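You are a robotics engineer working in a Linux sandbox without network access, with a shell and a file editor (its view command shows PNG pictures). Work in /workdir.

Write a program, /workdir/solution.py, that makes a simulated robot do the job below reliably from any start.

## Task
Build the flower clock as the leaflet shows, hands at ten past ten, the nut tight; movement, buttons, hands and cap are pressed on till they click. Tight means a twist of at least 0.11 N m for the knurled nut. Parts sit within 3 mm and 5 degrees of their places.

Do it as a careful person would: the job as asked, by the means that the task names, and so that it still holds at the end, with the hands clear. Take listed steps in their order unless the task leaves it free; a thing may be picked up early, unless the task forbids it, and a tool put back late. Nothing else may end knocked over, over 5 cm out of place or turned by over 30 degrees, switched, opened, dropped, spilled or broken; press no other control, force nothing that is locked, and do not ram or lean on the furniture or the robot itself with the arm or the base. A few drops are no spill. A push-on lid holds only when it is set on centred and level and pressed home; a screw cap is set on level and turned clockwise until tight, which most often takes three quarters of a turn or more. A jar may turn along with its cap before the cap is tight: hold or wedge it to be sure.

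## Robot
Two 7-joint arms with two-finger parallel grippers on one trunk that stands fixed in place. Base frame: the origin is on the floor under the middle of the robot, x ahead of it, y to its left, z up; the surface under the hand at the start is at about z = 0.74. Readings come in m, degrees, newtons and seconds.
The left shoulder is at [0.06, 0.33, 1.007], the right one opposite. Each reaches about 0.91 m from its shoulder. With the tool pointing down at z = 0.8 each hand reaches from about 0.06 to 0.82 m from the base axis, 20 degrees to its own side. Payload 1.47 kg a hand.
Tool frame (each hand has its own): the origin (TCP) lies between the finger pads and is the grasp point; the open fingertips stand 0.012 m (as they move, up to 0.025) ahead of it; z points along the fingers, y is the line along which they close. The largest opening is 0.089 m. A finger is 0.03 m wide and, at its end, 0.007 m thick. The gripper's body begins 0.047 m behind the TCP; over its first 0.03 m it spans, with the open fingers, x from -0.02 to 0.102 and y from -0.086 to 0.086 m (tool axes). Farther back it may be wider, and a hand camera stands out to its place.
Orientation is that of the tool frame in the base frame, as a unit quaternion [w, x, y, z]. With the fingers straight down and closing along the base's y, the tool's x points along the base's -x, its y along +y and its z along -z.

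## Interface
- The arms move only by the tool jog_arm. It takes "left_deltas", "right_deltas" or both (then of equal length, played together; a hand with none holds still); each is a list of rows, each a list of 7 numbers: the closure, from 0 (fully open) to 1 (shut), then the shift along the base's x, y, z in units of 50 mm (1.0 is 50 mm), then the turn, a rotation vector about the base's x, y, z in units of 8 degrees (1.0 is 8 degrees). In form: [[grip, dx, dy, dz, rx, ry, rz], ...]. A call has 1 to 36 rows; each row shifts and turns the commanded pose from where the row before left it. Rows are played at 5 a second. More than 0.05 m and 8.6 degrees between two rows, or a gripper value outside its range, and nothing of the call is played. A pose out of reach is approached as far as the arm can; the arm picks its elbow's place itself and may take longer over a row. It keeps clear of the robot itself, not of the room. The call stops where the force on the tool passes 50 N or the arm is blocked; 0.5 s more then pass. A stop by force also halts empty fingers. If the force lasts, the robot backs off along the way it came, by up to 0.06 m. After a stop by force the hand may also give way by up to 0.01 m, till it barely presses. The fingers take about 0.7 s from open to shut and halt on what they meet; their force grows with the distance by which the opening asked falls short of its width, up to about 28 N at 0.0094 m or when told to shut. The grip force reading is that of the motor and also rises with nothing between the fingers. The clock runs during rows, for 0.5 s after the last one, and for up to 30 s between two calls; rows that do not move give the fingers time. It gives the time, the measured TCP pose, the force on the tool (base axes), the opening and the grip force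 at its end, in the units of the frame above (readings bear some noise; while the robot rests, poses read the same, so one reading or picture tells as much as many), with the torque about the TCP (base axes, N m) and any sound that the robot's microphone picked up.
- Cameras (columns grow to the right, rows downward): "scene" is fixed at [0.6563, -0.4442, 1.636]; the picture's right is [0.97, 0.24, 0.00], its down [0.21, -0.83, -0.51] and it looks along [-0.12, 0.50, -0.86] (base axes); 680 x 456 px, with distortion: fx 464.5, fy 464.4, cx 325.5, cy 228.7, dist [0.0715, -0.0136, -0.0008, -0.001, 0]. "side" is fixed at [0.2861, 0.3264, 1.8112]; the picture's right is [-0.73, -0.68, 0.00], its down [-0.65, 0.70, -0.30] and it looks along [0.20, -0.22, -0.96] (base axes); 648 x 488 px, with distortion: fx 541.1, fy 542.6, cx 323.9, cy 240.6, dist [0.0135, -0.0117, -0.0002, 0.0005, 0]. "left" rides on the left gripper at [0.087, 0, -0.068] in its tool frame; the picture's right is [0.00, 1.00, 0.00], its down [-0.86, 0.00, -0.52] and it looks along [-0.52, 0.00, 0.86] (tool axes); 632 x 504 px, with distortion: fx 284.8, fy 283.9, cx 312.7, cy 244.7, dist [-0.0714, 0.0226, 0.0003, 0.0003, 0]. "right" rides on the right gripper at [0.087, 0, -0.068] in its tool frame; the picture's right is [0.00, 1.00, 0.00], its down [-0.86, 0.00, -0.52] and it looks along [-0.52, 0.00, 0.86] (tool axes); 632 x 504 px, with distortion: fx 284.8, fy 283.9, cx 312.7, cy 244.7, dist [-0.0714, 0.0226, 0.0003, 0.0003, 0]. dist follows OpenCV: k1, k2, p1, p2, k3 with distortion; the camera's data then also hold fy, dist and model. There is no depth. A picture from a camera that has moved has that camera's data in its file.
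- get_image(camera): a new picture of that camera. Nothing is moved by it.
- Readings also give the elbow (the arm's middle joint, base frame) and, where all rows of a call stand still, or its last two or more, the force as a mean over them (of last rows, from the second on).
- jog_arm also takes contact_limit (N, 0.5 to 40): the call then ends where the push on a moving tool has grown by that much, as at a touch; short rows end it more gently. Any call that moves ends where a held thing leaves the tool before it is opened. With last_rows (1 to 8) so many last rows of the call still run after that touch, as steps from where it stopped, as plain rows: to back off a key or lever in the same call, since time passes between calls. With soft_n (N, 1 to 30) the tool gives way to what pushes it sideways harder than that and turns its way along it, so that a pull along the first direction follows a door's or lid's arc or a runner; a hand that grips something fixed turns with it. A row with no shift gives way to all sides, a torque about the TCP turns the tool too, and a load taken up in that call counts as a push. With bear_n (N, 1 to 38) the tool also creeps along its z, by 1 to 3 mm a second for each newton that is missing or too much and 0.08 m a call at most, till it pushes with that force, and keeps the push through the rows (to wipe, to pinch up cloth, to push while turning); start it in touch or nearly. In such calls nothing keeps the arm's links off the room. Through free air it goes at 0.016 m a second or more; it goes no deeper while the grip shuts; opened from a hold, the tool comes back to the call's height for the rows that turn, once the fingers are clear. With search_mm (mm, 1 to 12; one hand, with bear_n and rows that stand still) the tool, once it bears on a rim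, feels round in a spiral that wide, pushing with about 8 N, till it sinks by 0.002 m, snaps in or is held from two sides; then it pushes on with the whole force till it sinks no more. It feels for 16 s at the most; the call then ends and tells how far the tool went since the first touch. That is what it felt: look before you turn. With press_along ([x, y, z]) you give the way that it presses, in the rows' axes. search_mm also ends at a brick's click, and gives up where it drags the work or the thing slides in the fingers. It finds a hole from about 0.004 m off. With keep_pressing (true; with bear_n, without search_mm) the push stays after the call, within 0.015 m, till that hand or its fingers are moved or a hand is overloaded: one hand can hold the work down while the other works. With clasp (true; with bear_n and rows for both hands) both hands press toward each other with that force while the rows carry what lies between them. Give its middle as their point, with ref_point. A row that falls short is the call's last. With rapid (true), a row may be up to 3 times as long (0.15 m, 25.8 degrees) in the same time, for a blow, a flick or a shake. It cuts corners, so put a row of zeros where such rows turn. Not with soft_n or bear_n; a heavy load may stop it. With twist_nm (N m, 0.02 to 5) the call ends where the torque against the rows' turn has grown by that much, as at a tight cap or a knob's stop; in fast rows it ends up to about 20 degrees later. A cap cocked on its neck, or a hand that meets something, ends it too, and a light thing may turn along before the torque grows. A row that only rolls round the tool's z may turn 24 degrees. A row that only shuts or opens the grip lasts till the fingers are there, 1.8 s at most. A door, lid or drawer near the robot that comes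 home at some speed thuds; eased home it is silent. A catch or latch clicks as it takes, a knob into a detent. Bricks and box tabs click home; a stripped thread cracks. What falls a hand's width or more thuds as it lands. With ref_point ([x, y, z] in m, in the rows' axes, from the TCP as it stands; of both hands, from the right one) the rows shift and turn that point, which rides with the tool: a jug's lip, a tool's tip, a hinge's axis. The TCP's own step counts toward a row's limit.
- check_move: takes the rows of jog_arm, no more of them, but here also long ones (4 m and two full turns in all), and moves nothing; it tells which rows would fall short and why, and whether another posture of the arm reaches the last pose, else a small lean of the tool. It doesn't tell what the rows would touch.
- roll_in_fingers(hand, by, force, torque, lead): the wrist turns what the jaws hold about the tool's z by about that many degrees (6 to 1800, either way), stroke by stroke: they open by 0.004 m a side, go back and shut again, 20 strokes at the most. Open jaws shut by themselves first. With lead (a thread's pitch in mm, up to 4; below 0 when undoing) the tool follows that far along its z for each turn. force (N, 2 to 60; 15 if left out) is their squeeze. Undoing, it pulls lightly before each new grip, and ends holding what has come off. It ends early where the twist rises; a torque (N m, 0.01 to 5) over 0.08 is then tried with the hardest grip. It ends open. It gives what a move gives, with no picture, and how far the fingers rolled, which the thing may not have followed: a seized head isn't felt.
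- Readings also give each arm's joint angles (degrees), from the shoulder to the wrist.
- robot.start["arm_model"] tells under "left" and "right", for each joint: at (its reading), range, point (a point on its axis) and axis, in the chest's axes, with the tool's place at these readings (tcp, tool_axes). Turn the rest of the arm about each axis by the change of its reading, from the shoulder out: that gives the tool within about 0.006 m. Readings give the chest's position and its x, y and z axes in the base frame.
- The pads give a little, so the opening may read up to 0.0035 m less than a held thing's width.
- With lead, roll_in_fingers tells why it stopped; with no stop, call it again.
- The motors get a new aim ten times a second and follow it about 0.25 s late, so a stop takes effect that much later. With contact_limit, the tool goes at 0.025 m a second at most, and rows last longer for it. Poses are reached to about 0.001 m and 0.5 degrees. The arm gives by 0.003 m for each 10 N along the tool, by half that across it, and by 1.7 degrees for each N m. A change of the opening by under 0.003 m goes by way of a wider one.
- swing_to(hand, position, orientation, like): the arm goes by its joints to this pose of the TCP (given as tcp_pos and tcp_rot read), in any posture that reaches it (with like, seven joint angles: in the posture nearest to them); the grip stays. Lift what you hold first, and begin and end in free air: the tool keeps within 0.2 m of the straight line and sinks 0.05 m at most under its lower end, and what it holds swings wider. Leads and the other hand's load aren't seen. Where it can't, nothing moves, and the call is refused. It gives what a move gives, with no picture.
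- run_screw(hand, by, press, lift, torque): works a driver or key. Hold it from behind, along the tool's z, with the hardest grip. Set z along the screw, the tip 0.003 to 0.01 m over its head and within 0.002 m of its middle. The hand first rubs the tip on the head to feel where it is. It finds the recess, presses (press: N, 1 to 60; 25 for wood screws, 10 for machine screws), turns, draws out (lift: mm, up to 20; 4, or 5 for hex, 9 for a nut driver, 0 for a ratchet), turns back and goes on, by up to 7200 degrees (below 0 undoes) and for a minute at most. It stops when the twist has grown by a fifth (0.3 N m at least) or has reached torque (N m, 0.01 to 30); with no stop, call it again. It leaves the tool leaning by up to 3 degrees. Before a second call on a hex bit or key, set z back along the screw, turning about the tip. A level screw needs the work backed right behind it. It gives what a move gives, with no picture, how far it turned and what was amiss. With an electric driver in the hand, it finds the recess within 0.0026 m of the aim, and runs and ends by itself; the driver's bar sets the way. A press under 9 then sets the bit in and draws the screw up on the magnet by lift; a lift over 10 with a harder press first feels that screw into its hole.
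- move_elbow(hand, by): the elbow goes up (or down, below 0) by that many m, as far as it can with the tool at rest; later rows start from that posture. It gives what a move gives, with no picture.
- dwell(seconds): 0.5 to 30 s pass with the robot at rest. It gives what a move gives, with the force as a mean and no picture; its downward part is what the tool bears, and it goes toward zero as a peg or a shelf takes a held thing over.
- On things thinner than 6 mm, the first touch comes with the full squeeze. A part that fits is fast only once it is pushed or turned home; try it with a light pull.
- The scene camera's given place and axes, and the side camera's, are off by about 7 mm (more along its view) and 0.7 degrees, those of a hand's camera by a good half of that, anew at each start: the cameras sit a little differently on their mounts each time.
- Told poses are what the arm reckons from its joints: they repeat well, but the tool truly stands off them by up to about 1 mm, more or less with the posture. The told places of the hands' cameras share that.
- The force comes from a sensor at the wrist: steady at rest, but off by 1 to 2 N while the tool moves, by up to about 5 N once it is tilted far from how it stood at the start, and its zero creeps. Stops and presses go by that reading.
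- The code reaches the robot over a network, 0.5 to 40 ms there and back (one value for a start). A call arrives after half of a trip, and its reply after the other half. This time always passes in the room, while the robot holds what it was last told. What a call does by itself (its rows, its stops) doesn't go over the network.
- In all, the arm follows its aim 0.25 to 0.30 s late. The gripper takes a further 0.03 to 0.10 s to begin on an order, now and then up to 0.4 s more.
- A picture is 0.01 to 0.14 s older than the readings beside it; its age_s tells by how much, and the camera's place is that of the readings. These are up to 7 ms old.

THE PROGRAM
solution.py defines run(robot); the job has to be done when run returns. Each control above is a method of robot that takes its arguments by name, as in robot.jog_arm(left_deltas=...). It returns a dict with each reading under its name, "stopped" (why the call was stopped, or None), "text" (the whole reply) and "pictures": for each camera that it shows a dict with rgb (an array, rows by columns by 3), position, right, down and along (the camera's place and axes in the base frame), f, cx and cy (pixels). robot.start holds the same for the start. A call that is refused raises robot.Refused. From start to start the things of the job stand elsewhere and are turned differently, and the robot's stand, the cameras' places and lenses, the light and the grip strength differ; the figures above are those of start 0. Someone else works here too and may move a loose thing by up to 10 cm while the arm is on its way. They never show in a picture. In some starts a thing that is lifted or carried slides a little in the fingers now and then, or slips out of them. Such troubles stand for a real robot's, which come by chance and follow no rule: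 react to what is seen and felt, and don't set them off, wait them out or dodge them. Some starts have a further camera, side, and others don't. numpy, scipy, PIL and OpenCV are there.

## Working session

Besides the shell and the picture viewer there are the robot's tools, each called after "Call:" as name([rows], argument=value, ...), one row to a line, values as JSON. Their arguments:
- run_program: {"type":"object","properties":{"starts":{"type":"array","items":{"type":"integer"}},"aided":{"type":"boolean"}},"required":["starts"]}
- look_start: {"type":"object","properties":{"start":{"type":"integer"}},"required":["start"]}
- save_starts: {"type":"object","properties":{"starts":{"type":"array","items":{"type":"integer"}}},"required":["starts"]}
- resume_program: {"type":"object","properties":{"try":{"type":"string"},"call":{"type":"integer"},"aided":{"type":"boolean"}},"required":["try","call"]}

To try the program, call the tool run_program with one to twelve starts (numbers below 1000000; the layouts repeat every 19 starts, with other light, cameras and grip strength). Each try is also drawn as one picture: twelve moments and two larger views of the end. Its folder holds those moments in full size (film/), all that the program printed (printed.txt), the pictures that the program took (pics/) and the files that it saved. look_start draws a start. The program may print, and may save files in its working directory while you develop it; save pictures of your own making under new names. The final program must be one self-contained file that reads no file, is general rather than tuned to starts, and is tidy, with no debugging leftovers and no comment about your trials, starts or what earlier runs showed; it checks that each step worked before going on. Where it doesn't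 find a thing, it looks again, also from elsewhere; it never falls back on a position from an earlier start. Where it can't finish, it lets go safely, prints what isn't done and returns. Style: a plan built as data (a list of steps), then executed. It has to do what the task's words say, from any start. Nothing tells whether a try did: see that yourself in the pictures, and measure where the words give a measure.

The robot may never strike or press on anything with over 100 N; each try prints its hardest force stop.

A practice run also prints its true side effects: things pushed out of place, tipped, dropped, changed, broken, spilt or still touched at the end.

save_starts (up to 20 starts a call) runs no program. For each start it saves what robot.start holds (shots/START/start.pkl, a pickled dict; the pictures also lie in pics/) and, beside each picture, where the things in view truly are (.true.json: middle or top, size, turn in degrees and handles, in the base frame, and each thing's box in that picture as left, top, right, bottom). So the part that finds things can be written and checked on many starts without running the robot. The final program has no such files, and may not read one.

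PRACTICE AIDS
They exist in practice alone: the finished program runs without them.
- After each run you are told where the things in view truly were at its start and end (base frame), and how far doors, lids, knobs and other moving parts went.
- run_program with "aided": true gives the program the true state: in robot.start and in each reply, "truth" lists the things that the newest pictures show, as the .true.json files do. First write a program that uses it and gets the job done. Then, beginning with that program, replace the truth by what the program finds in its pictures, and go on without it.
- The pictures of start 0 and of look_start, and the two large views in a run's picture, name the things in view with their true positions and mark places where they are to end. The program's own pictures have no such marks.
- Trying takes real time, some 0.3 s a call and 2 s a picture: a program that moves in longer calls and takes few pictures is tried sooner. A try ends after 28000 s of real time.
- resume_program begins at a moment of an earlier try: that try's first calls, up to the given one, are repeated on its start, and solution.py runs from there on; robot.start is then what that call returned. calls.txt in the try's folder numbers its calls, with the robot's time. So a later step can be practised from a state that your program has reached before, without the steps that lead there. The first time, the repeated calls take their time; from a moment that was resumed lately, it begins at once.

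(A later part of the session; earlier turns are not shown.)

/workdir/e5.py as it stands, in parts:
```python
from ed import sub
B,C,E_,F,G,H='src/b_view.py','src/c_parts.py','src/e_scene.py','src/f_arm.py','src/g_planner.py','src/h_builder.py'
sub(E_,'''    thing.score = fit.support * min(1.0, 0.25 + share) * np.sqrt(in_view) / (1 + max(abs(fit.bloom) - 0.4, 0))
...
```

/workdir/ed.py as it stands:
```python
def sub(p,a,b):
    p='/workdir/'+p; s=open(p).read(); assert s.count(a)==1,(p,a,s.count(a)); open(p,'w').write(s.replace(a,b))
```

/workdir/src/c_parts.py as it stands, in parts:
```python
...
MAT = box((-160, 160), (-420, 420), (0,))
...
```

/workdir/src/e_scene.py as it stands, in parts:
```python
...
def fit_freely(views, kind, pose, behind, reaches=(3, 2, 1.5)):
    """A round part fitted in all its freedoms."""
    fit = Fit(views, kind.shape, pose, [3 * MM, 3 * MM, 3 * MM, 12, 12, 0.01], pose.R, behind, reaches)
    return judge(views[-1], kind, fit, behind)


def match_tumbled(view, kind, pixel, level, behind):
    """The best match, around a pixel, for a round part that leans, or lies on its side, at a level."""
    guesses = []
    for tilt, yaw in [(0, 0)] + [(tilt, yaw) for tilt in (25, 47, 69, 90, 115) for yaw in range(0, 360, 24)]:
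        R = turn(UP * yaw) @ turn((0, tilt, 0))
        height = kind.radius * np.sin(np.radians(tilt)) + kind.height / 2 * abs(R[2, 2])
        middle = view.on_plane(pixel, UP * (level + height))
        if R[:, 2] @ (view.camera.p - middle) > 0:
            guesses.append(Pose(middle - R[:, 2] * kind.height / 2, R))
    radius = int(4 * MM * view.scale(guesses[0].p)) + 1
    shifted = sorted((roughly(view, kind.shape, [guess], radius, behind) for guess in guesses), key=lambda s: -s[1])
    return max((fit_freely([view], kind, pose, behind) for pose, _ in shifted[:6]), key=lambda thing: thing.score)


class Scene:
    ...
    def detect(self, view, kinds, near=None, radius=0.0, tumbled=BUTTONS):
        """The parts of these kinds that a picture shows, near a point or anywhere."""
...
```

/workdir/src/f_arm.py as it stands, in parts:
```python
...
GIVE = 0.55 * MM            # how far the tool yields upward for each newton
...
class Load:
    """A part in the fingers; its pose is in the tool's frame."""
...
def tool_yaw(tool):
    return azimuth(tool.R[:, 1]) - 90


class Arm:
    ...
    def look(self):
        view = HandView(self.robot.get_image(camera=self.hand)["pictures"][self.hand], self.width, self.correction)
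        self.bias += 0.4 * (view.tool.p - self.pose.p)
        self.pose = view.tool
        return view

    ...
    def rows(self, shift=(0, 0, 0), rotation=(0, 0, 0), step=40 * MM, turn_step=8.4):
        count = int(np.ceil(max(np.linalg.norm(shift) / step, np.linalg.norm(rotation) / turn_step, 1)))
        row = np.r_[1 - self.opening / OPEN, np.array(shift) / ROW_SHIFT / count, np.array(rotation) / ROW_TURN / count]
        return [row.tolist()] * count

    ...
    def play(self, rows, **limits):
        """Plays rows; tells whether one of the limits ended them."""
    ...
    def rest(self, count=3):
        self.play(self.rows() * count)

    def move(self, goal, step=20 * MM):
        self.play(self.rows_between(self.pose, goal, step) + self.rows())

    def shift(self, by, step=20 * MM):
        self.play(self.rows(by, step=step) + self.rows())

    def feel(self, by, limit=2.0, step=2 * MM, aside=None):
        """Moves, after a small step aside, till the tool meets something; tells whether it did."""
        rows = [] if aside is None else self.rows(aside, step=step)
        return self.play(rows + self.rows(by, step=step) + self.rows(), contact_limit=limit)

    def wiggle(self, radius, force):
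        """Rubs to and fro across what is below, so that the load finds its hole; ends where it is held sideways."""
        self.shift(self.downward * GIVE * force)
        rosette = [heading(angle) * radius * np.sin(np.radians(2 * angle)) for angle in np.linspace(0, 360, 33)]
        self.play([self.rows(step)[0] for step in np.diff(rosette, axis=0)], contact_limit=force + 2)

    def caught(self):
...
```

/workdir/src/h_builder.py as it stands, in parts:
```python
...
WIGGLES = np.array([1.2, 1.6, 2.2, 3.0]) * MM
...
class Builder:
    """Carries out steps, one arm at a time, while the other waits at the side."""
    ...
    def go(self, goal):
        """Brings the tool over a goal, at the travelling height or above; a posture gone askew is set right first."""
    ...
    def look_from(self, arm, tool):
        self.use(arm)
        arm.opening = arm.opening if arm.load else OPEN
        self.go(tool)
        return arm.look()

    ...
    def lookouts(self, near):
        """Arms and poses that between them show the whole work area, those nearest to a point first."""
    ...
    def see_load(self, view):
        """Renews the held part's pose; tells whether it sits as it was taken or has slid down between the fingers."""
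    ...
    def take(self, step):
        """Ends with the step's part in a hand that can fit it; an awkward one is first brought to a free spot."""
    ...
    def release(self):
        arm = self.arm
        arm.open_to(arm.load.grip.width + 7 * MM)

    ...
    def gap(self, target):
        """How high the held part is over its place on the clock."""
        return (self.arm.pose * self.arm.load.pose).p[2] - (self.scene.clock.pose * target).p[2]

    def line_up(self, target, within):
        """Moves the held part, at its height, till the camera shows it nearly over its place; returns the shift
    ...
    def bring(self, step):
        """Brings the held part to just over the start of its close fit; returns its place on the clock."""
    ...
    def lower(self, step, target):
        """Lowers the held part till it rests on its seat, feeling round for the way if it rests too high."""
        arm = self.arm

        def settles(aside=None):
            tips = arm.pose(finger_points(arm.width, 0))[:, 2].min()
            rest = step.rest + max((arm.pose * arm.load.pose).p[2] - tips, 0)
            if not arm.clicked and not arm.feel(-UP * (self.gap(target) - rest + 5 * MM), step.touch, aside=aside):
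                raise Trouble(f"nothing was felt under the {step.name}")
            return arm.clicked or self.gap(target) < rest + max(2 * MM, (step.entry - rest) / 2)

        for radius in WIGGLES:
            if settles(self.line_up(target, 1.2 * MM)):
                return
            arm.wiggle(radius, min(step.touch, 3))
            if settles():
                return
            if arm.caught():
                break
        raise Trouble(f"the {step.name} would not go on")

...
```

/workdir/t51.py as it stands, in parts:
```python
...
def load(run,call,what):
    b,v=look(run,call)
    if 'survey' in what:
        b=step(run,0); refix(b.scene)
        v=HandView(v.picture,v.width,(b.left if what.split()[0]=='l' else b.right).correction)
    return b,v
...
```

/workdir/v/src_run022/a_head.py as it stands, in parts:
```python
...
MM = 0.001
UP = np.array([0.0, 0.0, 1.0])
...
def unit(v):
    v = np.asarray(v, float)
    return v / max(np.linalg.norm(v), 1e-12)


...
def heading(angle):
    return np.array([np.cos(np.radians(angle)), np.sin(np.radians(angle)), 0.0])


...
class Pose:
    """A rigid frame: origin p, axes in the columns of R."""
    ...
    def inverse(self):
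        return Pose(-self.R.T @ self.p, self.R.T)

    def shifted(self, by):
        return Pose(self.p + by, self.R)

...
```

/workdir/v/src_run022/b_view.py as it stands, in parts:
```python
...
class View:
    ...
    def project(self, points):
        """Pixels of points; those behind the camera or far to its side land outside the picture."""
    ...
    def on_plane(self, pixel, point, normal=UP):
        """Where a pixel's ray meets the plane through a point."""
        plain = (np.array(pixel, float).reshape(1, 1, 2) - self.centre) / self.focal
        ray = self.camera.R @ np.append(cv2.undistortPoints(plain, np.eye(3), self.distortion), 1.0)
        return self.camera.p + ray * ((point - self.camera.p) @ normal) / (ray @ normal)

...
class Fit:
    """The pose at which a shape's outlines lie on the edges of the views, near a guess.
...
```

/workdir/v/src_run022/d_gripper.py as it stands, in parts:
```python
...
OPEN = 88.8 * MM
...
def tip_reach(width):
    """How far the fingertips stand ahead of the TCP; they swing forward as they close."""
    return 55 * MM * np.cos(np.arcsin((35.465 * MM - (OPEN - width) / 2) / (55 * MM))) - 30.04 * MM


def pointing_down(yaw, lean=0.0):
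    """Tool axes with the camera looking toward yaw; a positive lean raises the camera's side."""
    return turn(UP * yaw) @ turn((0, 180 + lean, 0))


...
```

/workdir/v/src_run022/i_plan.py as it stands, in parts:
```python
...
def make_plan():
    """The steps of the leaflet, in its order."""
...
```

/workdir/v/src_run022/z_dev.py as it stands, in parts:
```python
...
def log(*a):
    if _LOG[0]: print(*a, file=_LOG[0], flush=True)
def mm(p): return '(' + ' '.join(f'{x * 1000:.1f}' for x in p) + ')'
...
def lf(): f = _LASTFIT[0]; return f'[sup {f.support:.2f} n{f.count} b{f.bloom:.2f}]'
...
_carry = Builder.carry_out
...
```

```bash
cd /workdir && cat runs/020_start4/printed.txt runs/020_start0/printed.txt | cut -c1-220; grep -n -E " w(0|1|2|3)\.[0-9] g" runs/020_start4/log.txt | head -3 | cut -c1-170; echo; for r in 019_start2 019_start5; do awk '/ w[0-9.]+ g/ {print}' runs/$r/log.txt | grep -B2 -A1 -m1 -E "bring.*w(0|1|2|3)\.[0-9] g" | cut -c1-170; done; X="see_clock|gap" W=160 ./L 022_start28 "=== step 1 " 0 70 | grep -n -E "see_load|feel|close|w2[0-3]\.|w1[0-9]" | head -40
```

```text
first the part slipped out of the fingers
brass 0 2.5 w21.6 g6.7 F0.4 lifted w21.6 g6.8 True (0.1 0.1 -3.9) [[0.824, 1]] tips 0.8165
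brass 3 2.5 w17.6 g1.3 F5.9 lifted w19.3 g0.1 False (0.0 0.0 0.0) [[0.75, 0]] tips 0.8127
brass 0 5 w15.7 g0.5 F3.4 lifted w16.8 g0.0 False (0.0 0.0 0.0) [[0.75, 0]] tips 0.8142
brass 3 5 w16.8 g0.4 F5.6 lifted w16.5 g0.0 False (0.0 0.0 0.0) [[0.75, 0]] tips 0.8131
brass 6 9 w12.9 g0.1 F7.3 lifted w12.9 g0.1 False (0.0 0.0 0.0) [[0.75, 0]] tips 0.8118
rubbe 0 2.5 w23.2 g0.1 F4.1 lifted w23.2 g0.1 False (0.0 0.0 0.0) [[0.75, 0]] tips 0.8143
rubbe 3 2.5 stopped in row 3 (left hand): the held thing left the tool; the commanded pose is now the measured one
rubbe 0 5 w20.4 g0.1 F3.8 lifted w20.4 g0.0 False (0.0 0.0 0.0) [[0.75, 0]] tips 0.8143
rubbe 3 5 stopped in row 2 (left hand): the held thing left the tool; the commanded pose is now the measured one
rubbe 6 9 w16.8 g0.6 F7.6 lifted w16.5 g0.0 False (0.0 0.0 0.0) [[0.75, 0]] tips 0.8165
hour hand ['snap'] []
 twisted -0.04 ['snap'] []
minute hand the clock is not where it was
Not done: movement, rubber washer, dial, brass washer, nut, purple button at 12, yellow button at 1, pink button at 2, blue button at 3, purple button at 4, yellow button at 5, pink button at 6, blue button at 7, purple 
sim 332s real 628s cpu 38s calls 219 pics 49 
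first the fingers did not close on the part
brass 0 2.5 stopped in row 4 (left hand): the held thing left the tool; the commanded pose is now the measured one
brass 3 2.5 stopped in row 4 (left hand): the held thing left the tool; the commanded pose is now the measured one
brass 0 5 stopped in row 4 (left hand): the held thing left the tool; the commanded pose is now the measured one
brass 3 5 w17.2 g1.4 F8.0 lifted w16.4 g0.2 False (0.0 0.0 0.0) [[0.758, 0]] tips 0.8136
brass 6 9 w12.8 g1.0 F10.7 lifted w12.8 g0.1 False (0.0 0.0 0.0) [[0.758, 0]] tips 0.8120
rubbe 0 2.5 w23.9 g0.0 F4.1 lifted w23.5 g0.1 False (0.0 0.0 0.0) [[0.75, 0]] tips 0.8152
rubbe 3 2.5 w24.8 g2.4 F6.2 lifted w23.9 g0.0 False (0.0 0.0 0.0) [[0.75, 0]] tips 0.8138
rubbe 0 5 w20.8 g0.0 F4.5 lifted w20.8 g0.0 False (0.0 0.0 0.0) [[0.75, 0]] tips 0.8152
rubbe 3 5 w21.2 g1.8 F7.9 lifted w20.8 g0.0 False (0.0 0.0 0.0) [[0.75, 0]] tips 0.8131
rubbe 6 9 w17.2 g0.1 F10.2 lifted w16.8 g0.0 False (0.0 0.0 0.0) [[0.75, 0]] tips 0.8175
hour hand ['snap'] []
 twisted -0.02 ['snap'] []
minute hand the clock is not where it was
Not done: movement, rubber washer, dial, brass washer, nut, purple button at 12, yellow button at 1, pink button at 2, blue button at 3, purple button at 4, yellow button at 5, pink button at 6, blue button at 7, purple 
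sim 302s real 676s cpu 29s calls 201 pics 42 

75 133s l take.grasp.shift 2r d(0.0 0.0 2.5) a0  -> (495.2 489.9 793.9) F[-0.2, -0.2, -0.1] Tz0.0 w85.6 g0.0 q5,-2,-104  
76 135s l take.grasp.close_on 1r d(0.0 0.0 0.0) a0  -> (495.9 490.2 794.9) F[-0.5, -0.4, 2.3] Tz-0.01 w78.0 g27.8 q5,-2,-104  
77 136s l bring.go.travel 13r d(31.2 -309.7 51.0) a35  -> (494.9 489.8 844.7) F[-0.9, -0.7, -1.4] Tz0.05 w2.0 g3.0 q5,-1,-105 stopped in row 5 (left hand): the held thing
78 137s l let_go.open_to 1r d(0.0 0.0 0.0) a0  -> (495.9 489.7 845.8) F[-0.1, 0.0, -0.1] Tz0.01 w10.0 g0.1 q5,-1,-105  
72 130s l take.grasp.feel 9r d(-0.4 -0.5 -14.3) a0 {'contact_limit': 2.0} -> (505.2 0.3 777.1) F[0.1, 0.2, 0.0] Tz0.0 w68.0 g0.0 q7,-5,-1  
73 132s l take.grasp.close_on 1r d(0.0 0.0 0.0) a0  -> (505.6 0.4 777.5) F[-0.2, 0.2, 0.1] Tz-0.02 w56.1 g28.0 q7,-5,-1  
74 133s l bring.go.travel 11r d(89.3 120.5 67.8) a41  -> (508.3 3.3 845.3) F[1.7, 0.1, -0.1] Tz-0.02 w0.0 g23.1 q7,-4,0 stopped in row 7 (left hand): the held thing left 
75 134s l let_go.open_to 1r d(0.0 0.0 0.0) a0  -> (508.5 4.5 845.0) F[0.0, 0.0, 0.1] Tz-0.01 w8.2 g0.1 q7,-4,0  
8:42 76s l grasp.feel 8r d(0.7 0.5 -13.6) cl2.0 -> (431.8 315.0 776.3) F[0.0,0.0,-0.1] w38.0 g0.2 q-18,0 
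9:43 77s l grasp.close_on 1r d(0.0 0.0 0.0) -> (431.8 315.0 776.3) F[0.1,0.1,-0.1] w26.1 g5.0 q-18,0 
11: see_load: True d(-0.5 -0.0 -0.2) t0.2 y-0.0 world (541.1 169.2 821.1) y0.0 t0.3 [1.3,0.85,0.85,0.0]
12:46 82s l bring.feel 9r d(0.8 -0.1 -31.4) cl2.0 -> (542.3 170.5 809.7) F[0.0,-0.1,0.0] w26.1 g5.5 q-11,14 
13: see_load: True d(-0.8 -0.0 0.1) t0.2 y0.0 world (541.7 169.6 790.0) y0.1 t0.2 [1.2,0.8,0.83,0.0]
14:48 84s l settles.feel 11r d(0.3 -0.6 -17.9) cl2.0 -> (543.0 169.6 806.9) F[-0.1,0.3,0.0] w26.1 g5.4 q-11,14 STOP5 
17:51 93s l settles.feel 8r d(0.0 0.0 -13.5) cl2.0 -> (542.5 169.7 802.8) F[0.0,-0.1,0.0] Tz-0.02 w26.1 g5.4 q-11,14 STOP4 
19: see_load: False d(-0.0 -0.0 -2.0) t17.0 y-0.0 world (542.4 168.6 788.0) y0.1 t17.1 [4.3,0.75,0.75,1.0]
23:58 102s l set_down.feel 10r d(0.0 0.0 -26.0) cl2.0 -> (432.6 317.2 774.7) F[0.1,0.1,-0.1] w25.7 g5.6 q-18,-1 STOP9 
34:68 121s l grasp.feel 8r d(-0.8 -0.2 -13.9) cl2.0 -> (432.1 317.6 776.5) F[0.1,0.0,-0.1] w38.3 g0.1 q-14,1 
35:69 122s l grasp.close_on 1r d(0.0 0.0 0.0) -> (432.1 317.6 776.5) F[0.0,0.0,0.0] w26.1 g4.5 q-14,1 
37: see_load: True d(-1.0 -0.0 -0.2) t0.3 y0.0 world (541.4 167.6 821.0) y-0.0 t0.2 [2.1,0.87,0.85,0.0]
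38:72 127s l bring.feel 9r d(1.0 1.1 -31.3) cl2.0 -> (543.1 170.9 810.2) F[0.2,-0.2,0.1] w26.1 g4.9 q-10,14 STOP9 
40: see_load: True d(-1.2 -0.1 -0.3) t0.2 y0.0 world (541.9 169.9 793.8) y-0.0 t0.1 [2.9,0.75,0.67,0.0]
42: see_load: True d(-1.2 -0.0 -0.2) t0.2 y0.0 world (542.7 169.1 793.5) y-0.0 t0.2 [2.6,0.76,0.69,0.0]
43:77 131s l settles.feel 13r d(-0.2 -0.4 -21.3) cl2.0 -> (543.3 169.4 805.8) F[-0.2,0.0,-0.2] w26.1 g5.0 q-10,14 STOP7 
46:80 140s l settles.feel 8r d(0.0 0.0 -12.9) cl2.0 -> (543.4 168.8 804.1) F[0.0,-0.1,-0.1] Tz-0.02 w26.1 g4.7 q-10,14 STOP3 
48: see_load: False d(-0.5 -0.1 -2.5) t20.7 y0.0 world (542.8 168.1 789.7) y0.0 t20.5 [5.5,0.79,0.79,1.0]
52:87 150s l set_down.feel 10r d(0.0 0.0 -26.0) cl2.0 -> (433.7 317.5 774.6) F[0.4,-0.1,0.0] w25.7 g4.1 q-17,-1 STOP9 
63:97 168s l grasp.feel 8r d(-0.3 -0.0 -13.7) cl2.0 -> (433.0 317.5 775.8) F[0.1,0.1,-0.2] w37.6 g0.0 q-13,-0 
64:98 169s l grasp.close_on 1r d(0.0 0.0 0.0) -> (433.0 317.5 775.9) F[0.1,0.0,-0.1] w26.1 g4.4 q-13,-0 
66: see_load: True d(-0.4 -0.1 -0.2) t0.2 y-0.0 world (541.7 168.2 821.4) y-0.0 t0.4 [1.0,0.86,0.87,0.0]
67:101 175s l bring.feel 9r d(0.7 0.2 -31.8) cl2.0 -> (543.0 169.6 809.5) F[0.3,0.0,0.0] w26.1 g4.5 q-10,14 
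68: see_load: True d(-0.4 -0.1 -0.2) t0.3 y-0.0 world (542.6 168.8 789.8) y-0.5 t0.4 [1.1,0.73,0.77,0.0]
69:103 176s l settles.feel 11r d(0.0 -0.3 -17.4) cl2.0 -> (543.3 169.3 805.0) F[0.0,0.1,-0.3] w25.7 g4.2 q-9,14 STOP6 
```

```bash
cd /workdir && cat ed.py && cat > e1.py <<'E'
from ed import sub
sub('src/f_arm.py','''    def wiggle(self, radius, force):
        """Rubs to and fro across what is below, so that the load finds its hole; ends where it is held sideways."""
        self.shift(self.downward * GIVE * force)
        rosette = [heading(angle) * radius * np.sin(np.radians(2 * angle)) for angle in np.linspace(0, 360, 33)]
        self.play([self.rows(step)[0] for step in np.diff(rosette, axis=0)], contact_limit=force + 2)
''','''    def weave(self, radius, limit, rounds=1, sink=0.0):
        """Goes to and fro in a rosette, sinking all the while; ends where the tool is held back."""
        rosette = [heading(360 * share) * radius * np.sin(4 * np.pi * share) - UP * sink * share / rounds
                   for share in np.linspace(0, rounds, 32 * rounds + 1)]
        self.play([self.rows(step)[0] for step in np.diff(rosette, axis=0)], contact_limit=limit)

    def wiggle(self, radius, force):
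        """Rubs across what is below, so that the load finds its hole."""
        self.shift(self.downward * GIVE * force)
        self.weave(radius, force + 2)
''')
sub('src/h_builder.py','''        for radius in WIGGLES:
            if settles(self.line_up(target, 1.2 * MM)):
                return
''','''        for radius in WIGGLES:
            aside = self.line_up(target, 1.2 * MM)
            if arm.load.grip.gentle:
                return self.thread(step, target, aside)
            if settles(aside):
                return
''') if 0 else None
sub('src/e_scene.py','''    return max((fit_freely([view], kind, pose, behind) for pose, _ in shifted[:6]), key=lambda thing: thing.score)
''','''    thing = max((fit_freely([view], kind, pose, behind) for pose, _ in shifted[:6]), key=lambda thing: thing.score)
    if not 12 < thing.pose.tilt < 168:
        thing.pose = thing.pose.shifted(view.on_plane(view.project(thing.middle), UP * (level + kind.height / 2)) - thing.middle)
    return thing
''')
E
PYTHONPATH=. python e1.py
cat > x/x2.py <<'E'

def tr(tap, *names):
    return [(t['centre'], t['tilt']) for t in getattr(tap, 'truth', []) if any(n in t['name'] for n in names)]
def slide(s, point, by, yaw):
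    arm = s.arm; tool = Pose(point + UP * tip_reach(0), pointing_down(yaw)); arm.opening = 0.0
    s.go(tool); arm.move(tool.shifted(UP * 10 * MM))
    if arm.feel(-UP * 14 * MM, aside=(tool.p - arm.pose.p) * (1, 1, 0)): arm.shift(arm.downward * GIVE * 2)
    p0 = arm.pose.p; arm.shift(by, step=5 * MM); went = arm.pose.p - p0; arm.shift(UP * 8 * MM)
    return went
def see(s, kind, near, yaw):
    v = s.look_from(s.arm, Pose(near + UP * 90 * MM, pointing_down(yaw)))
    b = Fit([v], [MAT], s.scene.board, [2 * MM, 0.1 * MM, 0.1 * MM, .01, .01, .3], reaches=(6, 4, 3, 2))
    ts = s.scene.detect(v, [kind], near, 0.06)
    return (ts[0] if ts else None), b
def put(s, y):
    arm = s.arm; B = s.scene.board
    tool = Pose(B((-.125, y, 0)), pointing_down(tool_yaw(arm.pose))); tool = tool.shifted(-tool.R @ arm.load.pose.p)
    s.go(tool); arm.move(tool.shifted(UP * 20 * MM)); arm.feel(-UP * 26 * MM); s.release()
def _exp(s, step):
    tap = s.left.robot; P = make_plan(); B = s.scene.board; out = -B.R[:, 0]; yaw = B.yaw + 180
    _carry(s, P[0])
    st = P[1]
    try:
        s.take(st); arm = s.arm
        for e in [(0, 0), (.9, 0), (-.9, 0), (0, .9)]:
            t = s.bring(st); aside = s.line_up(t, 1.2 * MM) + arm.pose.R @ np.r_[e, 0] * MM
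            arm.shift(aside - UP * (s.gap(t) - st.entry - 1.5 * MM)); g0 = s.gap(t); arm.weave(1.2 * MM, 2, 3, 3.6 * MM); g1 = s.gap(t); w = bool(arm.stopped)
            arm.feel(-UP * (s.gap(t) + 1 * MM), 2); g2 = s.gap(t)
            s.go(arm.pose); s.see_load(arm.look())
            print('weave', e, f'{g0*1e3:.1f} {g1*1e3:.1f} {w} end {g2*1e3:.1f} tilt {(arm.load.as_taken.inverse() * arm.load.pose).tilt:.0f}')
    except Trouble as e: print('weave', e)
    for st, y in ((P[1], 0.10), (P[3], -0.10)):
        kind = st.kind
        try:
            if not s.arm.load: s.take(st)
            put(s, y); arm = s.arm; near = B((-.125, y, 0))
            for c in (3, 2, 1.2, -6):
                t, b = see(s, kind, near, yaw)
                if not t: print('lost', tr(tap, kind.name)); break
                for _ in range(3):
                    inside = b.pose.inverse()(t.pose.p)[0] + .16
                    if abs(inside - c * MM) < 0.6 * MM: break
                    by = inside - c * MM - (3 * MM if inside > 15 * MM and c > 0 else 0)
                    went = slide(s, t.pose(UP * kind.height), out * by, yaw); near = t.pose.p + out * by
                    if c < 0: break
                    t2, b = see(s, kind, near, yaw)
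                    if not t2: break
                    log('   SLID', mm(out * by), mm(went), mm(t2.pose.p - t.pose.p), lf()); t = t2
                if c < 0:
                    see(s, kind, near, yaw); T = tr(tap, kind.name); see(s, kind, near, yaw + 60); print(kind.name, 'lean', T, 'edge', mm(B((-.16, y, 0))))
                    p = np.array(T[0][0]); deep = 7.5 * MM
                else: p = t.pose.p; deep = 4.5 * MM
                edge = b.pose((-.16, b.pose.inverse()(p)[1], 0)); w = kind.grip.width
                tool = Pose(edge + out * 19.5 * MM + UP * (tip_reach(w) - deep), pointing_down(yaw)); arm.opening = w + 8 * MM
                s.go(tool); arm.move(tool.shifted(UP * 14 * MM)); a = arm.feel(tool.p - arm.pose.p); f = arm.feel(-out * 6 * MM, 1.5, step=1 * MM)
                d = (arm.pose.p - edge) @ out; ws = []
                for k in (2.5, 4, 5.5, 7):
                    arm.opening = w - k * MM; arm.play(arm.rows() * 2); ws.append((round(arm.width * 1e3, 1), arm.squeeze))
                    if arm.squeeze > 2.5: break
                try: arm.shift(UP * 15 * MM, step=4 * MM); s.go(arm.pose); arm.rest(10)
                except Trouble as e: pass
                arm.look(); T = tr(tap, kind.name)
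                print(kind.name[:5], c, f'in {inside*1e3:.1f} hit {a} side {f} {d*1e3:.1f}', ws, f'-> w{arm.width*1e3:.1f} g{arm.squeeze}', T)
                if arm.squeeze > 0.8:
                    arm.load = Load(kind, replace(kind.grip, width=arm.width), tool.inverse() * Pose(p)); put(s, y); near = B((-.125, y, 0))
                else: near = p
        except Trouble as e: print(kind.name, e); s.arm.load = None
    st = P[2]
    try:
        s.take(st); arm = s.arm; s.go(arm.pose); f = (tap.calls * 0.37) % 1
        way = (s.scene.clock.pose.p - (arm.pose * arm.load.pose).p) * (1, 1, 0); rows = arm.rows(way * f); arm.load = None; arm.opening = OPEN
        arm.play(rows + arm.rows(unit(way) * 0.06)); near = arm.pose.p
        for (a, tool), _ in zip(s.lookouts(near), range(3)): s.look_from(a, tool)
        print('dial', round(f, 2), tr(tap, 'dial'))
    except Trouble as e: print('dial', e)
    return False
Builder.carry_out = _exp
E
python build.py exp=x/x2.py
```

```text
def sub(p,a,b):
    p='/workdir/'+p; s=open(p).read(); assert s.count(a)==1,(p,a,s.count(a)); open(p,'w').write(s.replace(a,b))
2020 lines
```

Call:
run_program(starts=[0,1,28,18], aided=true)

```text
start 0: the program ran to its end; ended at 640 s after 393 calls; force stops 0; side effects: none; picture: runs/023_start0/film.png
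truly, at the start (base frame, m): rubber washer middle [0.432, 0.265, 0.758], turned -90.0 degrees; brass washer middle [0.492, 0.265, 0.758], turned -90.0 degrees; clock dial middle [0.552, 0.42, 0.774], turned -55.0 degrees; clock movement middle [0.658, -0.259, 0.774], turned -93.0 degrees; knurled nut middle [0.552, 0.265, 0.753], turned -90.0 degrees; purple flower button middle [0.674, -0.039, 0.754], turned -77.0 degrees; yellow flower button middle [0.667, -0.097, 0.754], turned 104.0 degrees; pink flower button middle [0.394, 0.033, 0.754], turned -69.0 degrees; blue flower button middle [0.567, -0.044, 0.754], turned -13.0 degrees; purple flower button middle [0.46, -0.256, 0.754], turned 133.0 degrees; yellow flower button middle [0.531, -0.297, 0.754], turned 160.0 degrees; pink flower button middle [0.401, -0.023, 0.754], turned 151.0 degrees; blue flower button middle [0.623, -0.069, 0.754], turned -20.0 degrees; purple flower button middle [0.401, -0.199, 0.754], turned -38.0 degrees; yellow flower button middle [0.485, -0.186, 0.754], turned 83.0 degrees; pink flower button middle [0.576, -0.222, 0.754], turned -10.0 degrees
truly, at the end (base frame, m): rubber washer middle [0.425, 0.218, 0.75], turned -107.0 degrees; brass washer middle [0.492, 0.266, 0.758], turned -113.0 degrees; clock dial middle [0.544, 0.12, 0.779], turned -51.0 degrees; clock movement middle [0.55, 0.12, 0.782], turned -90.0 degrees; knurled nut middle [0.552, 0.265, 0.753], turned -90.0 degrees; purple flower button middle [0.674, -0.039, 0.754], turned -77.0 degrees; yellow flower button middle [0.667, -0.097, 0.754], turned 104.0 degrees; pink flower button middle [0.394, 0.033, 0.754], turned -69.0 degrees; blue flower button middle [0.567, -0.044, 0.754], turned -13.0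 degrees; purple flower button middle [0.46, -0.256, 0.754], turned 133.0 degrees; yellow flower button middle [0.531, -0.297, 0.754], turned 160.0 degrees; pink flower button middle [0.401, -0.023, 0.754], turned 151.0 degrees; blue flower button middle [0.623, -0.069, 0.754], turned -20.0 degrees; purple flower button middle [0.401, -0.199, 0.754], turned -38.0 degrees; yellow flower button middle [0.485, -0.186, 0.754], turned 83.0 degrees; pink flower button middle [0.576, -0.222, 0.754], turned -10.0 degrees
weave (0, 0) 17.1 17.1 False end 6.5 tilt 0
weave (0.9, 0) 17.1 16.9 False end 14.5 tilt 0
weave (-0.9, 0) 16.6 16.1 False end 6.7 tilt 0
weave (0, 0.9) 17.7 16.9 False end 6.6 tilt 0
rubbe 3 in 35.2 hit False side True 15.3 [(23.5, 0.1), (22.1, 0.1), (20.8, 0.1), (19.1, 0.1)] -> w19.1 g0.0 [([0.426, 0.22, 0.75], 0)]
rubbe 2 in 34.9 hit False side True 15.3 [(23.5, 0.1), (21.6, 0.0), (19.9, 0.0), (19.1, 0.1)] -> w19.1 g0.1 [([0.426, 0.219, 0.75], 0)]
rubbe 1.2 in 34.0 hit False side True 15.3 [(23.5, 0.0), (22.1, 0.1), (20.8, 0.0), (18.9, 0.0)] -> w18.9 g0.0 [([0.425, 0.219, 0.75], 0)]
rubber washer lean [([0.425, 0.218, 0.75], 0)] edge (393.2 220.6 749.2)
rubbe -6 in 33.0 hit False side True 15.3 [(23.5, 0.0), (21.6, 0.0), (20.4, 0.0), (18.9, 0.0)] -> w18.9 g0.0 [([0.425, 0.218, 0.75], 0)]
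brass washer the brass washer could not be taken
dial 0.97 [([0.544, 0.12, 0.779], 3)]
Not done: movement, rubber washer, dial, brass washer, nut, purple button at 12, yellow button at 1, pink button at 2, blue button at 3, purple button at 4, yellow button at 5, pink button at 6, blue button at 7, purple button at 8, yellow button at 9, pink button at 10, blue button at 11, hour hand, minute hand, cap
sim 640s real 971s cpu 32s calls 393 pics 75

start 1: the program ran to its end; ended at 529 s after 321 calls; force stops 0; side effects: none; picture: runs/023_start1/film.png
truly, at the start (base frame, m): rubber washer middle [0.482, 0.165, 0.758], turned -90.0 degrees; brass washer middle [0.542, 0.165, 0.758], turned -90.0 degrees; clock dial middle [0.602, 0.32, 0.774], turned -55.0 degrees; clock movement middle [0.524, -0.182, 0.774], turned -62.0 degrees; knurled nut middle [0.602, 0.165, 0.753], turned -90.0 degrees; purple flower button middle [0.611, -0.122, 0.754], turned 149.0 degrees; yellow flower button middle [0.596, -0.358, 0.754], turned -14.0 degrees; pink flower button middle [0.557, -0.407, 0.751], turned 175.0 degrees; blue flower button middle [0.462, -0.048, 0.754], turned -156.0 degrees; purple flower button middle [0.412, -0.148, 0.745], turned 36.0 degrees; yellow flower button middle [0.41, -0.301, 0.745], turned 73.0 degrees; pink flower button middle [0.451, -0.307, 0.754], turned 90.0 degrees; blue flower button middle [0.503, -0.391, 0.754], turned -125.0 degrees; purple flower button middle [0.437, -0.361, 0.751], turned 59.0 degrees; yellow flower button middle [0.548, -0.32, 0.754], turned -159.0 degrees; pink flower button middle [0.53, -0.26, 0.754], turned 110.0 degrees
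truly, at the end (base frame, m): rubber washer middle [0.463, 0.116, 0.761], turned -90.0 degrees; brass washer middle [0.541, 0.166, 0.758], turned -100.0 degrees; clock dial middle [0.599, 0.3, 0.774], turned -54.0 degrees; clock movement middle [0.6, 0.019, 0.782], turned -90.0 degrees; knurled nut middle [0.602, 0.165, 0.753], turned -90.0 degrees; purple flower button middle [0.611, -0.122, 0.754], turned 149.0 degrees; yellow flower button middle [0.596, -0.358, 0.754], turned -14.0 degrees; pink flower button middle [0.557, -0.407, 0.75], turned -180.0 degrees; blue flower button middle [0.462, -0.048, 0.754], turned -156.0 degrees; purple flower button middle [0.412, -0.148, 0.745], turned 36.0 degrees; yellow flower button middle [0.41, -0.301, 0.745], turned 73.0 degrees; pink flower button middle [0.451, -0.307, 0.754], turned 90.0 degrees; blue flower button middle [0.503, -0.391, 0.754], turned -125.0 degrees; purple flower button middle [0.436, -0.361, 0.751], turned 58.0 degrees; yellow flower button middle [0.548, -0.32, 0.754], turned -159.0 degrees; pink flower button middle [0.53, -0.26, 0.754], turned 110.0 degrees
weave (0, 0) 16.9 17.1 False end 5.9 tilt 0
weave (0.9, 0) 16.3 16.3 False end 5.4 tilt 0
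weave (-0.9, 0) 16.7 16.4 False end 6.0 tilt 0
weave (0, 0.9) 16.3 16.2 False end 5.6 tilt 0
rubbe 3 in 35.6 hit False side True 15.2 [(23.7, 0.1), (22.1, 0.1), (20.5, 0.0), (19.1, 0.0)] -> w19.1 g0.0 [([0.477, 0.118, 0.75], 0)]
rubbe 2 in 34.0 hit False side True 15.3 [(23.7, 0.1), (21.6, 0.1), (20.5, 0.1), (19.1, 0.1)] -> w19.1 g0.0 [([0.463, 0.116, 0.761], 90)]
lost [([0.463, 0.116, 0.761], 90)]
brass washer the brass washer could not be taken
dial 0.07 [([0.599, 0.3, 0.774], 0)]
Not done: movement, rubber washer, dial, brass washer, nut, purple button at 12, yellow button at 1, pink button at 2, blue button at 3, purple button at 4, yellow button at 5, pink button at 6, blue button at 7, purple button at 8, yellow button at 9, pink button at 10, blue button at 11, hour hand, minute hand, cap
sim 529s real 798s cpu 32s calls 321 pics 65

start 28: the program ran to its end; ended at 621 s after 384 calls; force stops 0; side effects: none; picture: runs/023_start28/film.png
truly, at the start (base frame, m): rubber washer middle [0.432, 0.315, 0.758], turned -90.0 degrees; brass washer middle [0.492, 0.315, 0.758], turned -90.0 degrees; clock dial middle [0.552, 0.47, 0.774], turned -55.0 degrees; clock movement middle [0.669, -0.035, 0.774], turned -103.0 degrees; knurled nut middle [0.415, 0.195, 0.753], turned 0.0 degrees; purple flower button middle [0.469, -0.256, 0.752], turned 9.0 degrees; yellow flower button middle [0.359, -0.265, 0.745], turned 74.0 degrees; pink flower button middle [0.615, 0.027, 0.754], turned 0.0 degrees; blue flower button middle [0.549, -0.01, 0.754], turned -58.0 degrees; purple flower button middle [0.642, -0.219, 0.754], turned 133.0 degrees; yellow flower button middle [0.587, -0.174, 0.754], turned -127.0 degrees; pink flower button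 middle [0.402, -0.135, 0.754], turned 6.0 degrees; blue flower button middle [0.414, 0.065, 0.754], turned 115.0 degrees; purple flower button middle [0.442, -0.202, 0.754], turned 53.0 degrees; yellow flower button middle [0.418, 0.133, 0.754], turned -148.0 degrees; pink flower button middle [0.758, -0.12, 0.745], turned -85.0 degrees
truly, at the end (base frame, m): rubber washer middle [0.431, 0.275, 0.75], turned -65.0 degrees; brass washer middle [0.432, 0.317, 0.758], turned -96.0 degrees; clock dial middle [0.545, 0.345, 0.764], turned -54.0 degrees; clock movement middle [0.549, 0.169, 0.782], turned -90.0 degrees; knurled nut middle [0.415, 0.195, 0.753], turned 0.0 degrees; purple flower button middle [0.469, -0.256, 0.752], turned 7.0 degrees; yellow flower button middle [0.359, -0.265, 0.745], turned 74.0 degrees; pink flower button middle [0.615, 0.027, 0.754], turned 0.0 degrees; blue flower button middle [0.549, -0.01, 0.754], turned -58.0 degrees; purple flower button middle [0.642, -0.219, 0.754], turned 133.0 degrees; yellow flower button middle [0.587, -0.174, 0.754], turned -127.0 degrees; pink flower button middle [0.402, -0.135, 0.754], turned 6.0 degrees; blue flower button middle [0.414, 0.065, 0.754], turned 115.0 degrees; purple flower button middle [0.442, -0.202, 0.754], turned 53.0 degrees; yellow flower button middle [0.418, 0.133, 0.754], turned -148.0 degrees; pink flower button middle [0.758, -0.12, 0.745], turned -85.0 degrees
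weave (0, 0) 17.2 17.0 False end 6.7 tilt 0
weave (0.9, 0) 16.8 16.5 False end 6.9 tilt 10
weave (-0.9, 0) 16.9 16.9 False end 12.8 tilt 10
weave (0, 0.9) 17.0 16.7 False end 11.9 tilt 10
rubbe 3 in 34.9 hit False side True 15.0 [(23.1, 0.0), (22.4, 0.0), (20.1, 0.1), (19.1, 0.1)] -> w19.1 g0.1 [([0.429, 0.276, 0.75], 0)]
rubbe 2 in 37.2 hit False side True 15.3 [(23.8, 0.1), (22.4, 0.0), (20.5, 0.0), (19.1, 0.0)] -> w19.1 g0.1 [([0.43, 0.275, 0.75], 0)]
rubbe 1.2 in 37.4 hit False side True 15.1 [(23.8, 0.0), (22.1, 0.0), (20.1, 0.0), (18.8, 0.0)] -> w18.8 g0.0 [([0.43, 0.275, 0.75], 0)]
rubber washer lean [([0.431, 0.275, 0.75], 0)] edge (392.3 271.8 748.7)
rubbe -6 in 37.7 hit False side True 15.4 [(23.1, 0.0), (22.4, 0.0), (20.8, 0.0), (18.8, 0.0)] -> w18.8 g0.0 [([0.431, 0.275, 0.75], 0)]
brass washer the brass washer could not be taken
dial 0.38 [([0.545, 0.345, 0.764], 8)]
Not done: movement, rubber washer, dial, brass washer, nut, purple button at 12, yellow button at 1, pink button at 2, blue button at 3, purple button at 4, yellow button at 5, pink button at 6, blue button at 7, purple button at 8, yellow button at 9, pink button at 10, blue button at 11, hour hand, minute hand, cap
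sim 620s real 955s cpu 29s calls 384 pics 74

start 18: the program ran to its end; ended at 634 s after 404 calls; force stops 0; side effects: none; picture: runs/023_start18/film.png
truly, at the start (base frame, m): rubber washer middle [0.482, 0.165, 0.758], turned -90.0 degrees; brass washer middle [0.542, 0.165, 0.758], turned -90.0 degrees; clock dial middle [0.602, 0.32, 0.774], turned -55.0 degrees; clock movement middle [0.56, -0.232, 0.774], turned -21.0 degrees; knurled nut middle [0.602, 0.165, 0.753], turned -90.0 degrees; purple flower button middle [0.658, -0.386, 0.754], turned -73.0 degrees; yellow flower button middle [0.436, -0.108, 0.751], turned -63.0 degrees; pink flower button middle [0.527, -0.152, 0.754], turned -116.0 degrees; blue flower button middle [0.4, -0.315, 0.745], turned 116.0 degrees; purple flower button middle [0.663, -0.209, 0.754], turned -46.0 degrees; yellow flower button middle [0.4, -0.377, 0.745], turned 54.0 degrees; pink flower button middle [0.637, -0.088, 0.754], turned -2.0 degrees; blue flower button middle [0.825, -0.252, 0.745], turned -15.0 degrees; purple flower button middle [0.734, -0.149, 0.754], turned -27.0 degrees; yellow flower button middle [0.778, -0.252, 0.745], turned -149.0 degrees; pink flower button middle [0.452, -0.021, 0.754], turned 143.0 degrees
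truly, at the end (base frame, m): rubber washer middle [0.471, 0.118, 0.75], turned -102.0 degrees; brass washer middle [0.544, 0.161, 0.758], turned -84.0 degrees; clock dial middle [0.597, 0.198, 0.765], turned -54.0 degrees; clock movement middle [0.6, 0.021, 0.782], turned -90.0 degrees; knurled nut middle [0.602, 0.165, 0.753], turned -90.0 degrees; purple flower button middle [0.658, -0.386, 0.754], turned -73.0 degrees; yellow flower button middle [0.436, -0.108, 0.751], turned -62.0 degrees; pink flower button middle [0.527, -0.152, 0.754], turned -116.0 degrees; blue flower button middle [0.4, -0.315, 0.745], turned 116.0 degrees; purple flower button middle [0.663, -0.209, 0.754], turned -46.0 degrees; yellow flower button middle [0.4, -0.377, 0.745], turned 54.0 degrees; pink flower button middle [0.637, -0.088, 0.754], turned -3.0 degrees; blue flower button middle [0.825, -0.252, 0.745], turned -15.0 degrees; purple flower button middle [0.734, -0.149, 0.754], turned -27.0 degrees; yellow flower button middle [0.778, -0.252, 0.745], turned -149.0 degrees; pink flower button middle [0.452, -0.021, 0.754], turned 143.0 degrees
weave (0, 0) 17.2 17.4 False end 7.7 tilt 0
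weave (0.9, 0) 17.5 16.1 True end 15.9 tilt 20
weave the rubber washer has slid in the fingers
rubbe 3 in 32.3 hit False side False 14.0 [(23.6, 0.5), (22.0, 0.4), (20.9, 0.5), (17.9, 0.5)] -> w19.4 g0.1 [([0.473, 0.119, 0.75], 0)]
rubbe 2 in 31.0 hit False side True 13.3 [(23.6, 0.1), (21.7, 0.0), (20.5, 0.0), (18.6, 0.0)] -> w18.6 g0.1 [([0.472, 0.119, 0.75], 0)]
rubbe 1.2 in 29.9 hit False side True 13.8 [(23.6, 0.1), (21.7, 0.1), (20.9, 0.1), (18.6, 0.1)] -> w18.6 g0.1 [([0.471, 0.119, 0.75], 0)]
rubber washer lean [([0.471, 0.118, 0.75], 0)] edge (442.6 118.9 749.3)
rubbe -6 in 29.5 hit False side True 14.0 [(23.2, 0.1), (22.4, 0.1), (20.9, 0.0), (19.4, 0.0)] -> w19.4 g0.1 [([0.471, 0.118, 0.75], 0)]
brass washer the brass washer could not be taken
dial 0.41 [([0.597, 0.198, 0.765], 8)]
Not done: movement, rubber washer, dial, brass washer, nut, purple button at 12, yellow button at 1, pink button at 2, blue button at 3, purple button at 4, yellow button at 5, pink button at 6, blue button at 7, purple button at 8, yellow button at 9, pink button at 10, blue button at 11, hour hand, minute hand, cap
sim 634s real 910s cpu 32s calls 404 pics 83
```

```bash
cd /workdir; W=170 ./L 023_start0 "weave" 4 8; grep -E "slide|SLID" runs/023_start0/log.txt | grep -v travel | head -14 | cut -c1-170;  grep -E "slide|SLID" runs/023_start1/log.txt | grep -v travel | tail -22 | cut -c1-170
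```

```text
 gap: 7.1 off (-0.5 0.7 7.1)
38 69s r _exp.settles.feel 9r d(0.5 -0.7 -12.1) cl3 -> (542.1 119.9 789.3) F[-0.7,0.0,-0.2] w56.1 g28.3 q18,52 STOP5 
 gap: 2.8 off (0.3 0.0 2.8)
39 70s r _exp.wiggle.shift 2r d(-0.3 -0.2 -1.6) -> (541.8 120.0 788.9) F[-1.5,-0.4,1.4] w56.1 g27.7 q18,52 
40 77s r _exp.wiggle.weave 32r d(-0.0 0.0 0.0) cl5 -> (541.4 119.1 788.0) F[-0.1,0.0,-0.6] w56.1 g27.1 q18,52 
 gap: 1.5 off (-0.3 -0.8 1.5)
41 78s r _exp.settles.feel 5r d(0.0 0.0 -6.5) cl3 -> (541.4 119.4 787.2) F[-0.1,0.0,0.5] w56.1 g27.6 q18,52 STOP4 
 gap: 0.7 off (-0.4 -0.5 0.7)
42 80s r _exp.press.feel 8r d(-2.1 -2.0 -13.0) cl10.0 -> (541.1 119.5 785.8) F[-0.4,-0.3,0.6] w56.1 g28.1 q18,52 STOP7 ap
43 81s r _exp.release.open_to 1r d(0.0 0.0 0.0) -> (541.0 119.1 785.6) F[0.0,0.1,-0.2] w63.2 g0.1 q18,52 
44 83s r _exp.on_seat.travel 5r d(0.0 0.0 56.1) -> (541.3 119.4 841.7) F[-0.3,0.0,-0.1] w63.2 g0.1 q18,51 
 see_clock: True (541.3 119.8 749.7) y-0.2 t0.2 [sup 0.86 n895 b0.18]
 seen_at: movement (541.1 119.7 758.8) y-0.3 t0.2 s0.73 miss (-0.1 -0.0 0.1) y-0.0 t0.0 [sup 0.73 n333 b-0.18]
105 225s l _exp.slide.move 4r d(-0.2 -0.5 -56.5) a0  -> (427.8 220.5 785.0) F[-0.1, -0.1, 0.2] Tz0.0 w0.0 g23.0 q22,19  
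106 227s l _exp.slide.feel 9r d(0.3 0.8 -14.0) a0 {'contact_limit': 2.0} -> (428.6 221.8 775.9) F[-0.2, -0.2, 0.4] Tz0.02 w0.0 g22.0 q21,20 stopped in row 8 (left hand): 
107 228s l _exp.slide.shift 2r d(-0.2 0.1 -1.1) a0  -> (428.2 221.6 775.8) F[1.0, 0.4, 2.4] Tz0.0 w0.0 g21.4 q21,20  
108 230s l _exp.slide.shift 7r d(-29.3 0.2 0.0) a0  -> (398.3 221.9 774.4) F[0.1, -0.3, -0.1] Tz0.01 w0.0 g22.6 q22,19  
109 231s l _exp.slide.shift 2r d(0.0 0.0 8.0) a0  -> (398.3 222.0 782.3) F[-0.2, -0.2, -0.2] Tz0.0 w0.0 g22.6 q22,18  
   SLID (-29.3 0.2 0.0) (-29.9 0.3 -1.4) (-0.8 -0.3 -0.0) [sup 0.24 n79 b-0.09]
113 235s l _exp.slide.move 4r d(0.4 -0.7 -56.2) a0  -> (427.7 220.7 785.4) F[-0.1, -0.1, -0.3] Tz0.01 w0.0 g22.9 q21,18  
114 238s l _exp.slide.feel 9r d(-0.5 0.5 -14.0) a0 {'contact_limit': 2.0} -> (426.9 221.1 776.0) F[-0.2, -0.2, 0.5] Tz0.01 w0.0 g22.8 q21,19 stopped in row 8 (left hand):
115 238s l _exp.slide.shift 2r d(-0.2 0.1 -1.1) a0  -> (426.9 221.1 775.9) F[-1.2, 0.1, 2.8] Tz0.01 w0.0 g22.0 q21,20  
116 240s l _exp.slide.shift 7r d(-28.4 0.2 0.0) a0  -> (398.4 221.7 774.3) F[0.1, -0.1, -0.2] Tz0.0 w0.0 g23.1 q22,18  
117 241s l _exp.slide.shift 2r d(0.0 0.0 8.0) a0  -> (398.7 220.7 782.8) F[-0.1, -0.3, -0.1] Tz0.0 w0.0 g22.9 q22,18  
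   SLID (-28.4 0.2 0.0) (-28.5 0.6 -1.6) (0.8 -0.8 0.0) [sup 0.98 n89 b-0.27]
121 246s l _exp.slide.move 4r d(-0.7 -0.8 -56.1) a0  -> (427.5 219.2 785.6) F[-0.2, -0.3, -0.1] Tz0.01 w0.0 g22.5 q21,19  
122 248s l _exp.slide.feel 9r d(0.4 1.1 -14.0) a0 {'contact_limit': 2.0} -> (428.2 220.8 776.0) F[-0.5, 0.0, 0.2] Tz0.01 w0.0 g21.9 q20,20 stopped in row 8 (left hand): t
110 234s r _exp.slide.feel 9r d(-0.1 -0.2 -14.0) a0 {'contact_limit': 2.0} -> (479.0 117.7 775.4) F[0.0, 0.6, 0.6] Tz0.01 w0.0 g21.9 q14,54 stopped in row 8 (right hand):
111 235s r _exp.slide.shift 2r d(-0.2 -0.2 -1.1) a0  -> (479.0 117.7 775.4) F[-0.4, 0.1, 2.4] Tz0.0 w0.0 g21.8 q14,54  
112 237s r _exp.slide.shift 8r d(-30.7 0.1 0.0) a0  -> (447.6 117.7 773.9) F[-0.2, 0.4, -0.1] Tz-0.01 w0.0 g22.6 q14,57  
113 238s r _exp.slide.shift 2r d(0.0 0.0 8.0) a0  -> (447.8 117.9 782.3) F[0.0, 0.5, 0.0] Tz-0.01 w0.0 g22.9 q14,57  
   SLID (-30.7 0.1 0.0) (-31.4 0.0 -1.5) (-0.9 0.4 -0.0) [sup 0.41 n74 b-0.05]
117 244s r _exp.slide.move 4r d(-0.8 0.7 -56.7) a0  -> (477.7 118.2 784.5) F[0.1, 0.6, 0.0] Tz0.0 w0.0 g19.7 q14,54  
118 246s r _exp.slide.feel 9r d(0.4 -0.2 -14.0) a0 {'contact_limit': 2.0} -> (477.4 118.5 775.2) F[0.1, 0.7, 0.3] Tz0.0 w0.0 g22.0 q13,54 stopped in row 8 (right hand): t
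119 247s r _exp.slide.shift 2r d(-0.2 -0.2 -1.1) a0  -> (477.4 118.5 775.2) F[-0.5, 0.0, 2.2] Tz0.0 w0.0 g22.4 q13,54  
120 249s r _exp.slide.shift 7r d(-29.6 0.1 0.0) a0  -> (447.6 117.9 774.1) F[0.0, 0.6, -0.3] Tz-0.01 w0.0 g19.7 q14,56  
121 250s r _exp.slide.shift 2r d(0.0 0.0 8.0) a0  -> (447.8 117.9 782.2) F[0.0, 0.4, -0.1] Tz0.0 w0.0 g19.9 q14,56  
   SLID (-29.6 0.1 0.0) (-29.8 -0.6 -1.1) (-1.5 0.1 -0.0) [sup 0.35 n74 b-0.08]
139 274s r _exp.slide.move 4r d(0.1 -0.4 -56.2) a0  -> (476.6 117.5 784.3) F[-0.2, 0.4, -0.3] Tz0.0 w0.0 g22.6 q13,54  
140 276s r _exp.slide.feel 9r d(0.1 0.5 -14.0) a0 {'contact_limit': 2.0} -> (477.1 118.9 775.5) F[-0.1, 0.4, 0.5] Tz-0.01 w0.0 g22.5 q12,54 stopped in row 8 (right hand):
141 277s r _exp.slide.shift 2r d(-0.2 -0.2 -1.1) a0  -> (477.1 119.0 775.4) F[-0.3, 0.3, 2.3] Tz0.0 w0.0 g21.4 q12,54  
142 279s r _exp.slide.shift 7r d(-29.3 0.1 0.0) a0  -> (447.2 118.5 774.2) F[0.0, 0.8, -0.1] Tz0.01 w0.0 g22.8 q13,56  
143 280s r _exp.slide.shift 2r d(0.0 0.0 8.0) a0  -> (447.3 118.0 782.0) F[0.3, 0.7, -0.3] Tz0.0 w0.0 g22.4 q13,56  
   SLID (-29.3 0.1 0.0) (-29.9 -0.5 -1.2) (-0.2 -0.0 -0.0) [sup 0.38 n74 b-0.16]
147 284s r _exp.slide.move 4r d(-0.6 0.1 -56.3) a0  -> (476.1 117.8 784.5) F[0.0, 0.4, -0.2] Tz0.01 w0.0 g22.9 q12,53  
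148 286s r _exp.slide.feel 9r d(0.3 0.3 -14.0) a0 {'contact_limit': 2.0} -> (476.1 118.3 775.4) F[0.2, 0.8, 0.3] Tz0.02 w0.0 g21.9 q12,54 stopped in row 7 (right hand): t
149 287s r _exp.slide.shift 2r d(-0.2 -0.2 -1.1) a0  -> (476.1 118.3 775.3) F[-0.3, 0.1, 2.0] Tz0.01 w0.0 g22.2 q12,54  
150 289s r _exp.slide.shift 7r d(-29.0 0.1 0.0) a0  -> (446.7 117.8 773.9) F[0.2, 0.5, -0.4] Tz0.0 w0.0 g21.8 q12,56  
151 290s r _exp.slide.shift 2r d(0.0 0.0 8.0) a0  -> (447.0 118.3 782.4) F[-0.1, 0.6, -0.3] Tz0.0 w0.0 g23.0 q13,56  
```

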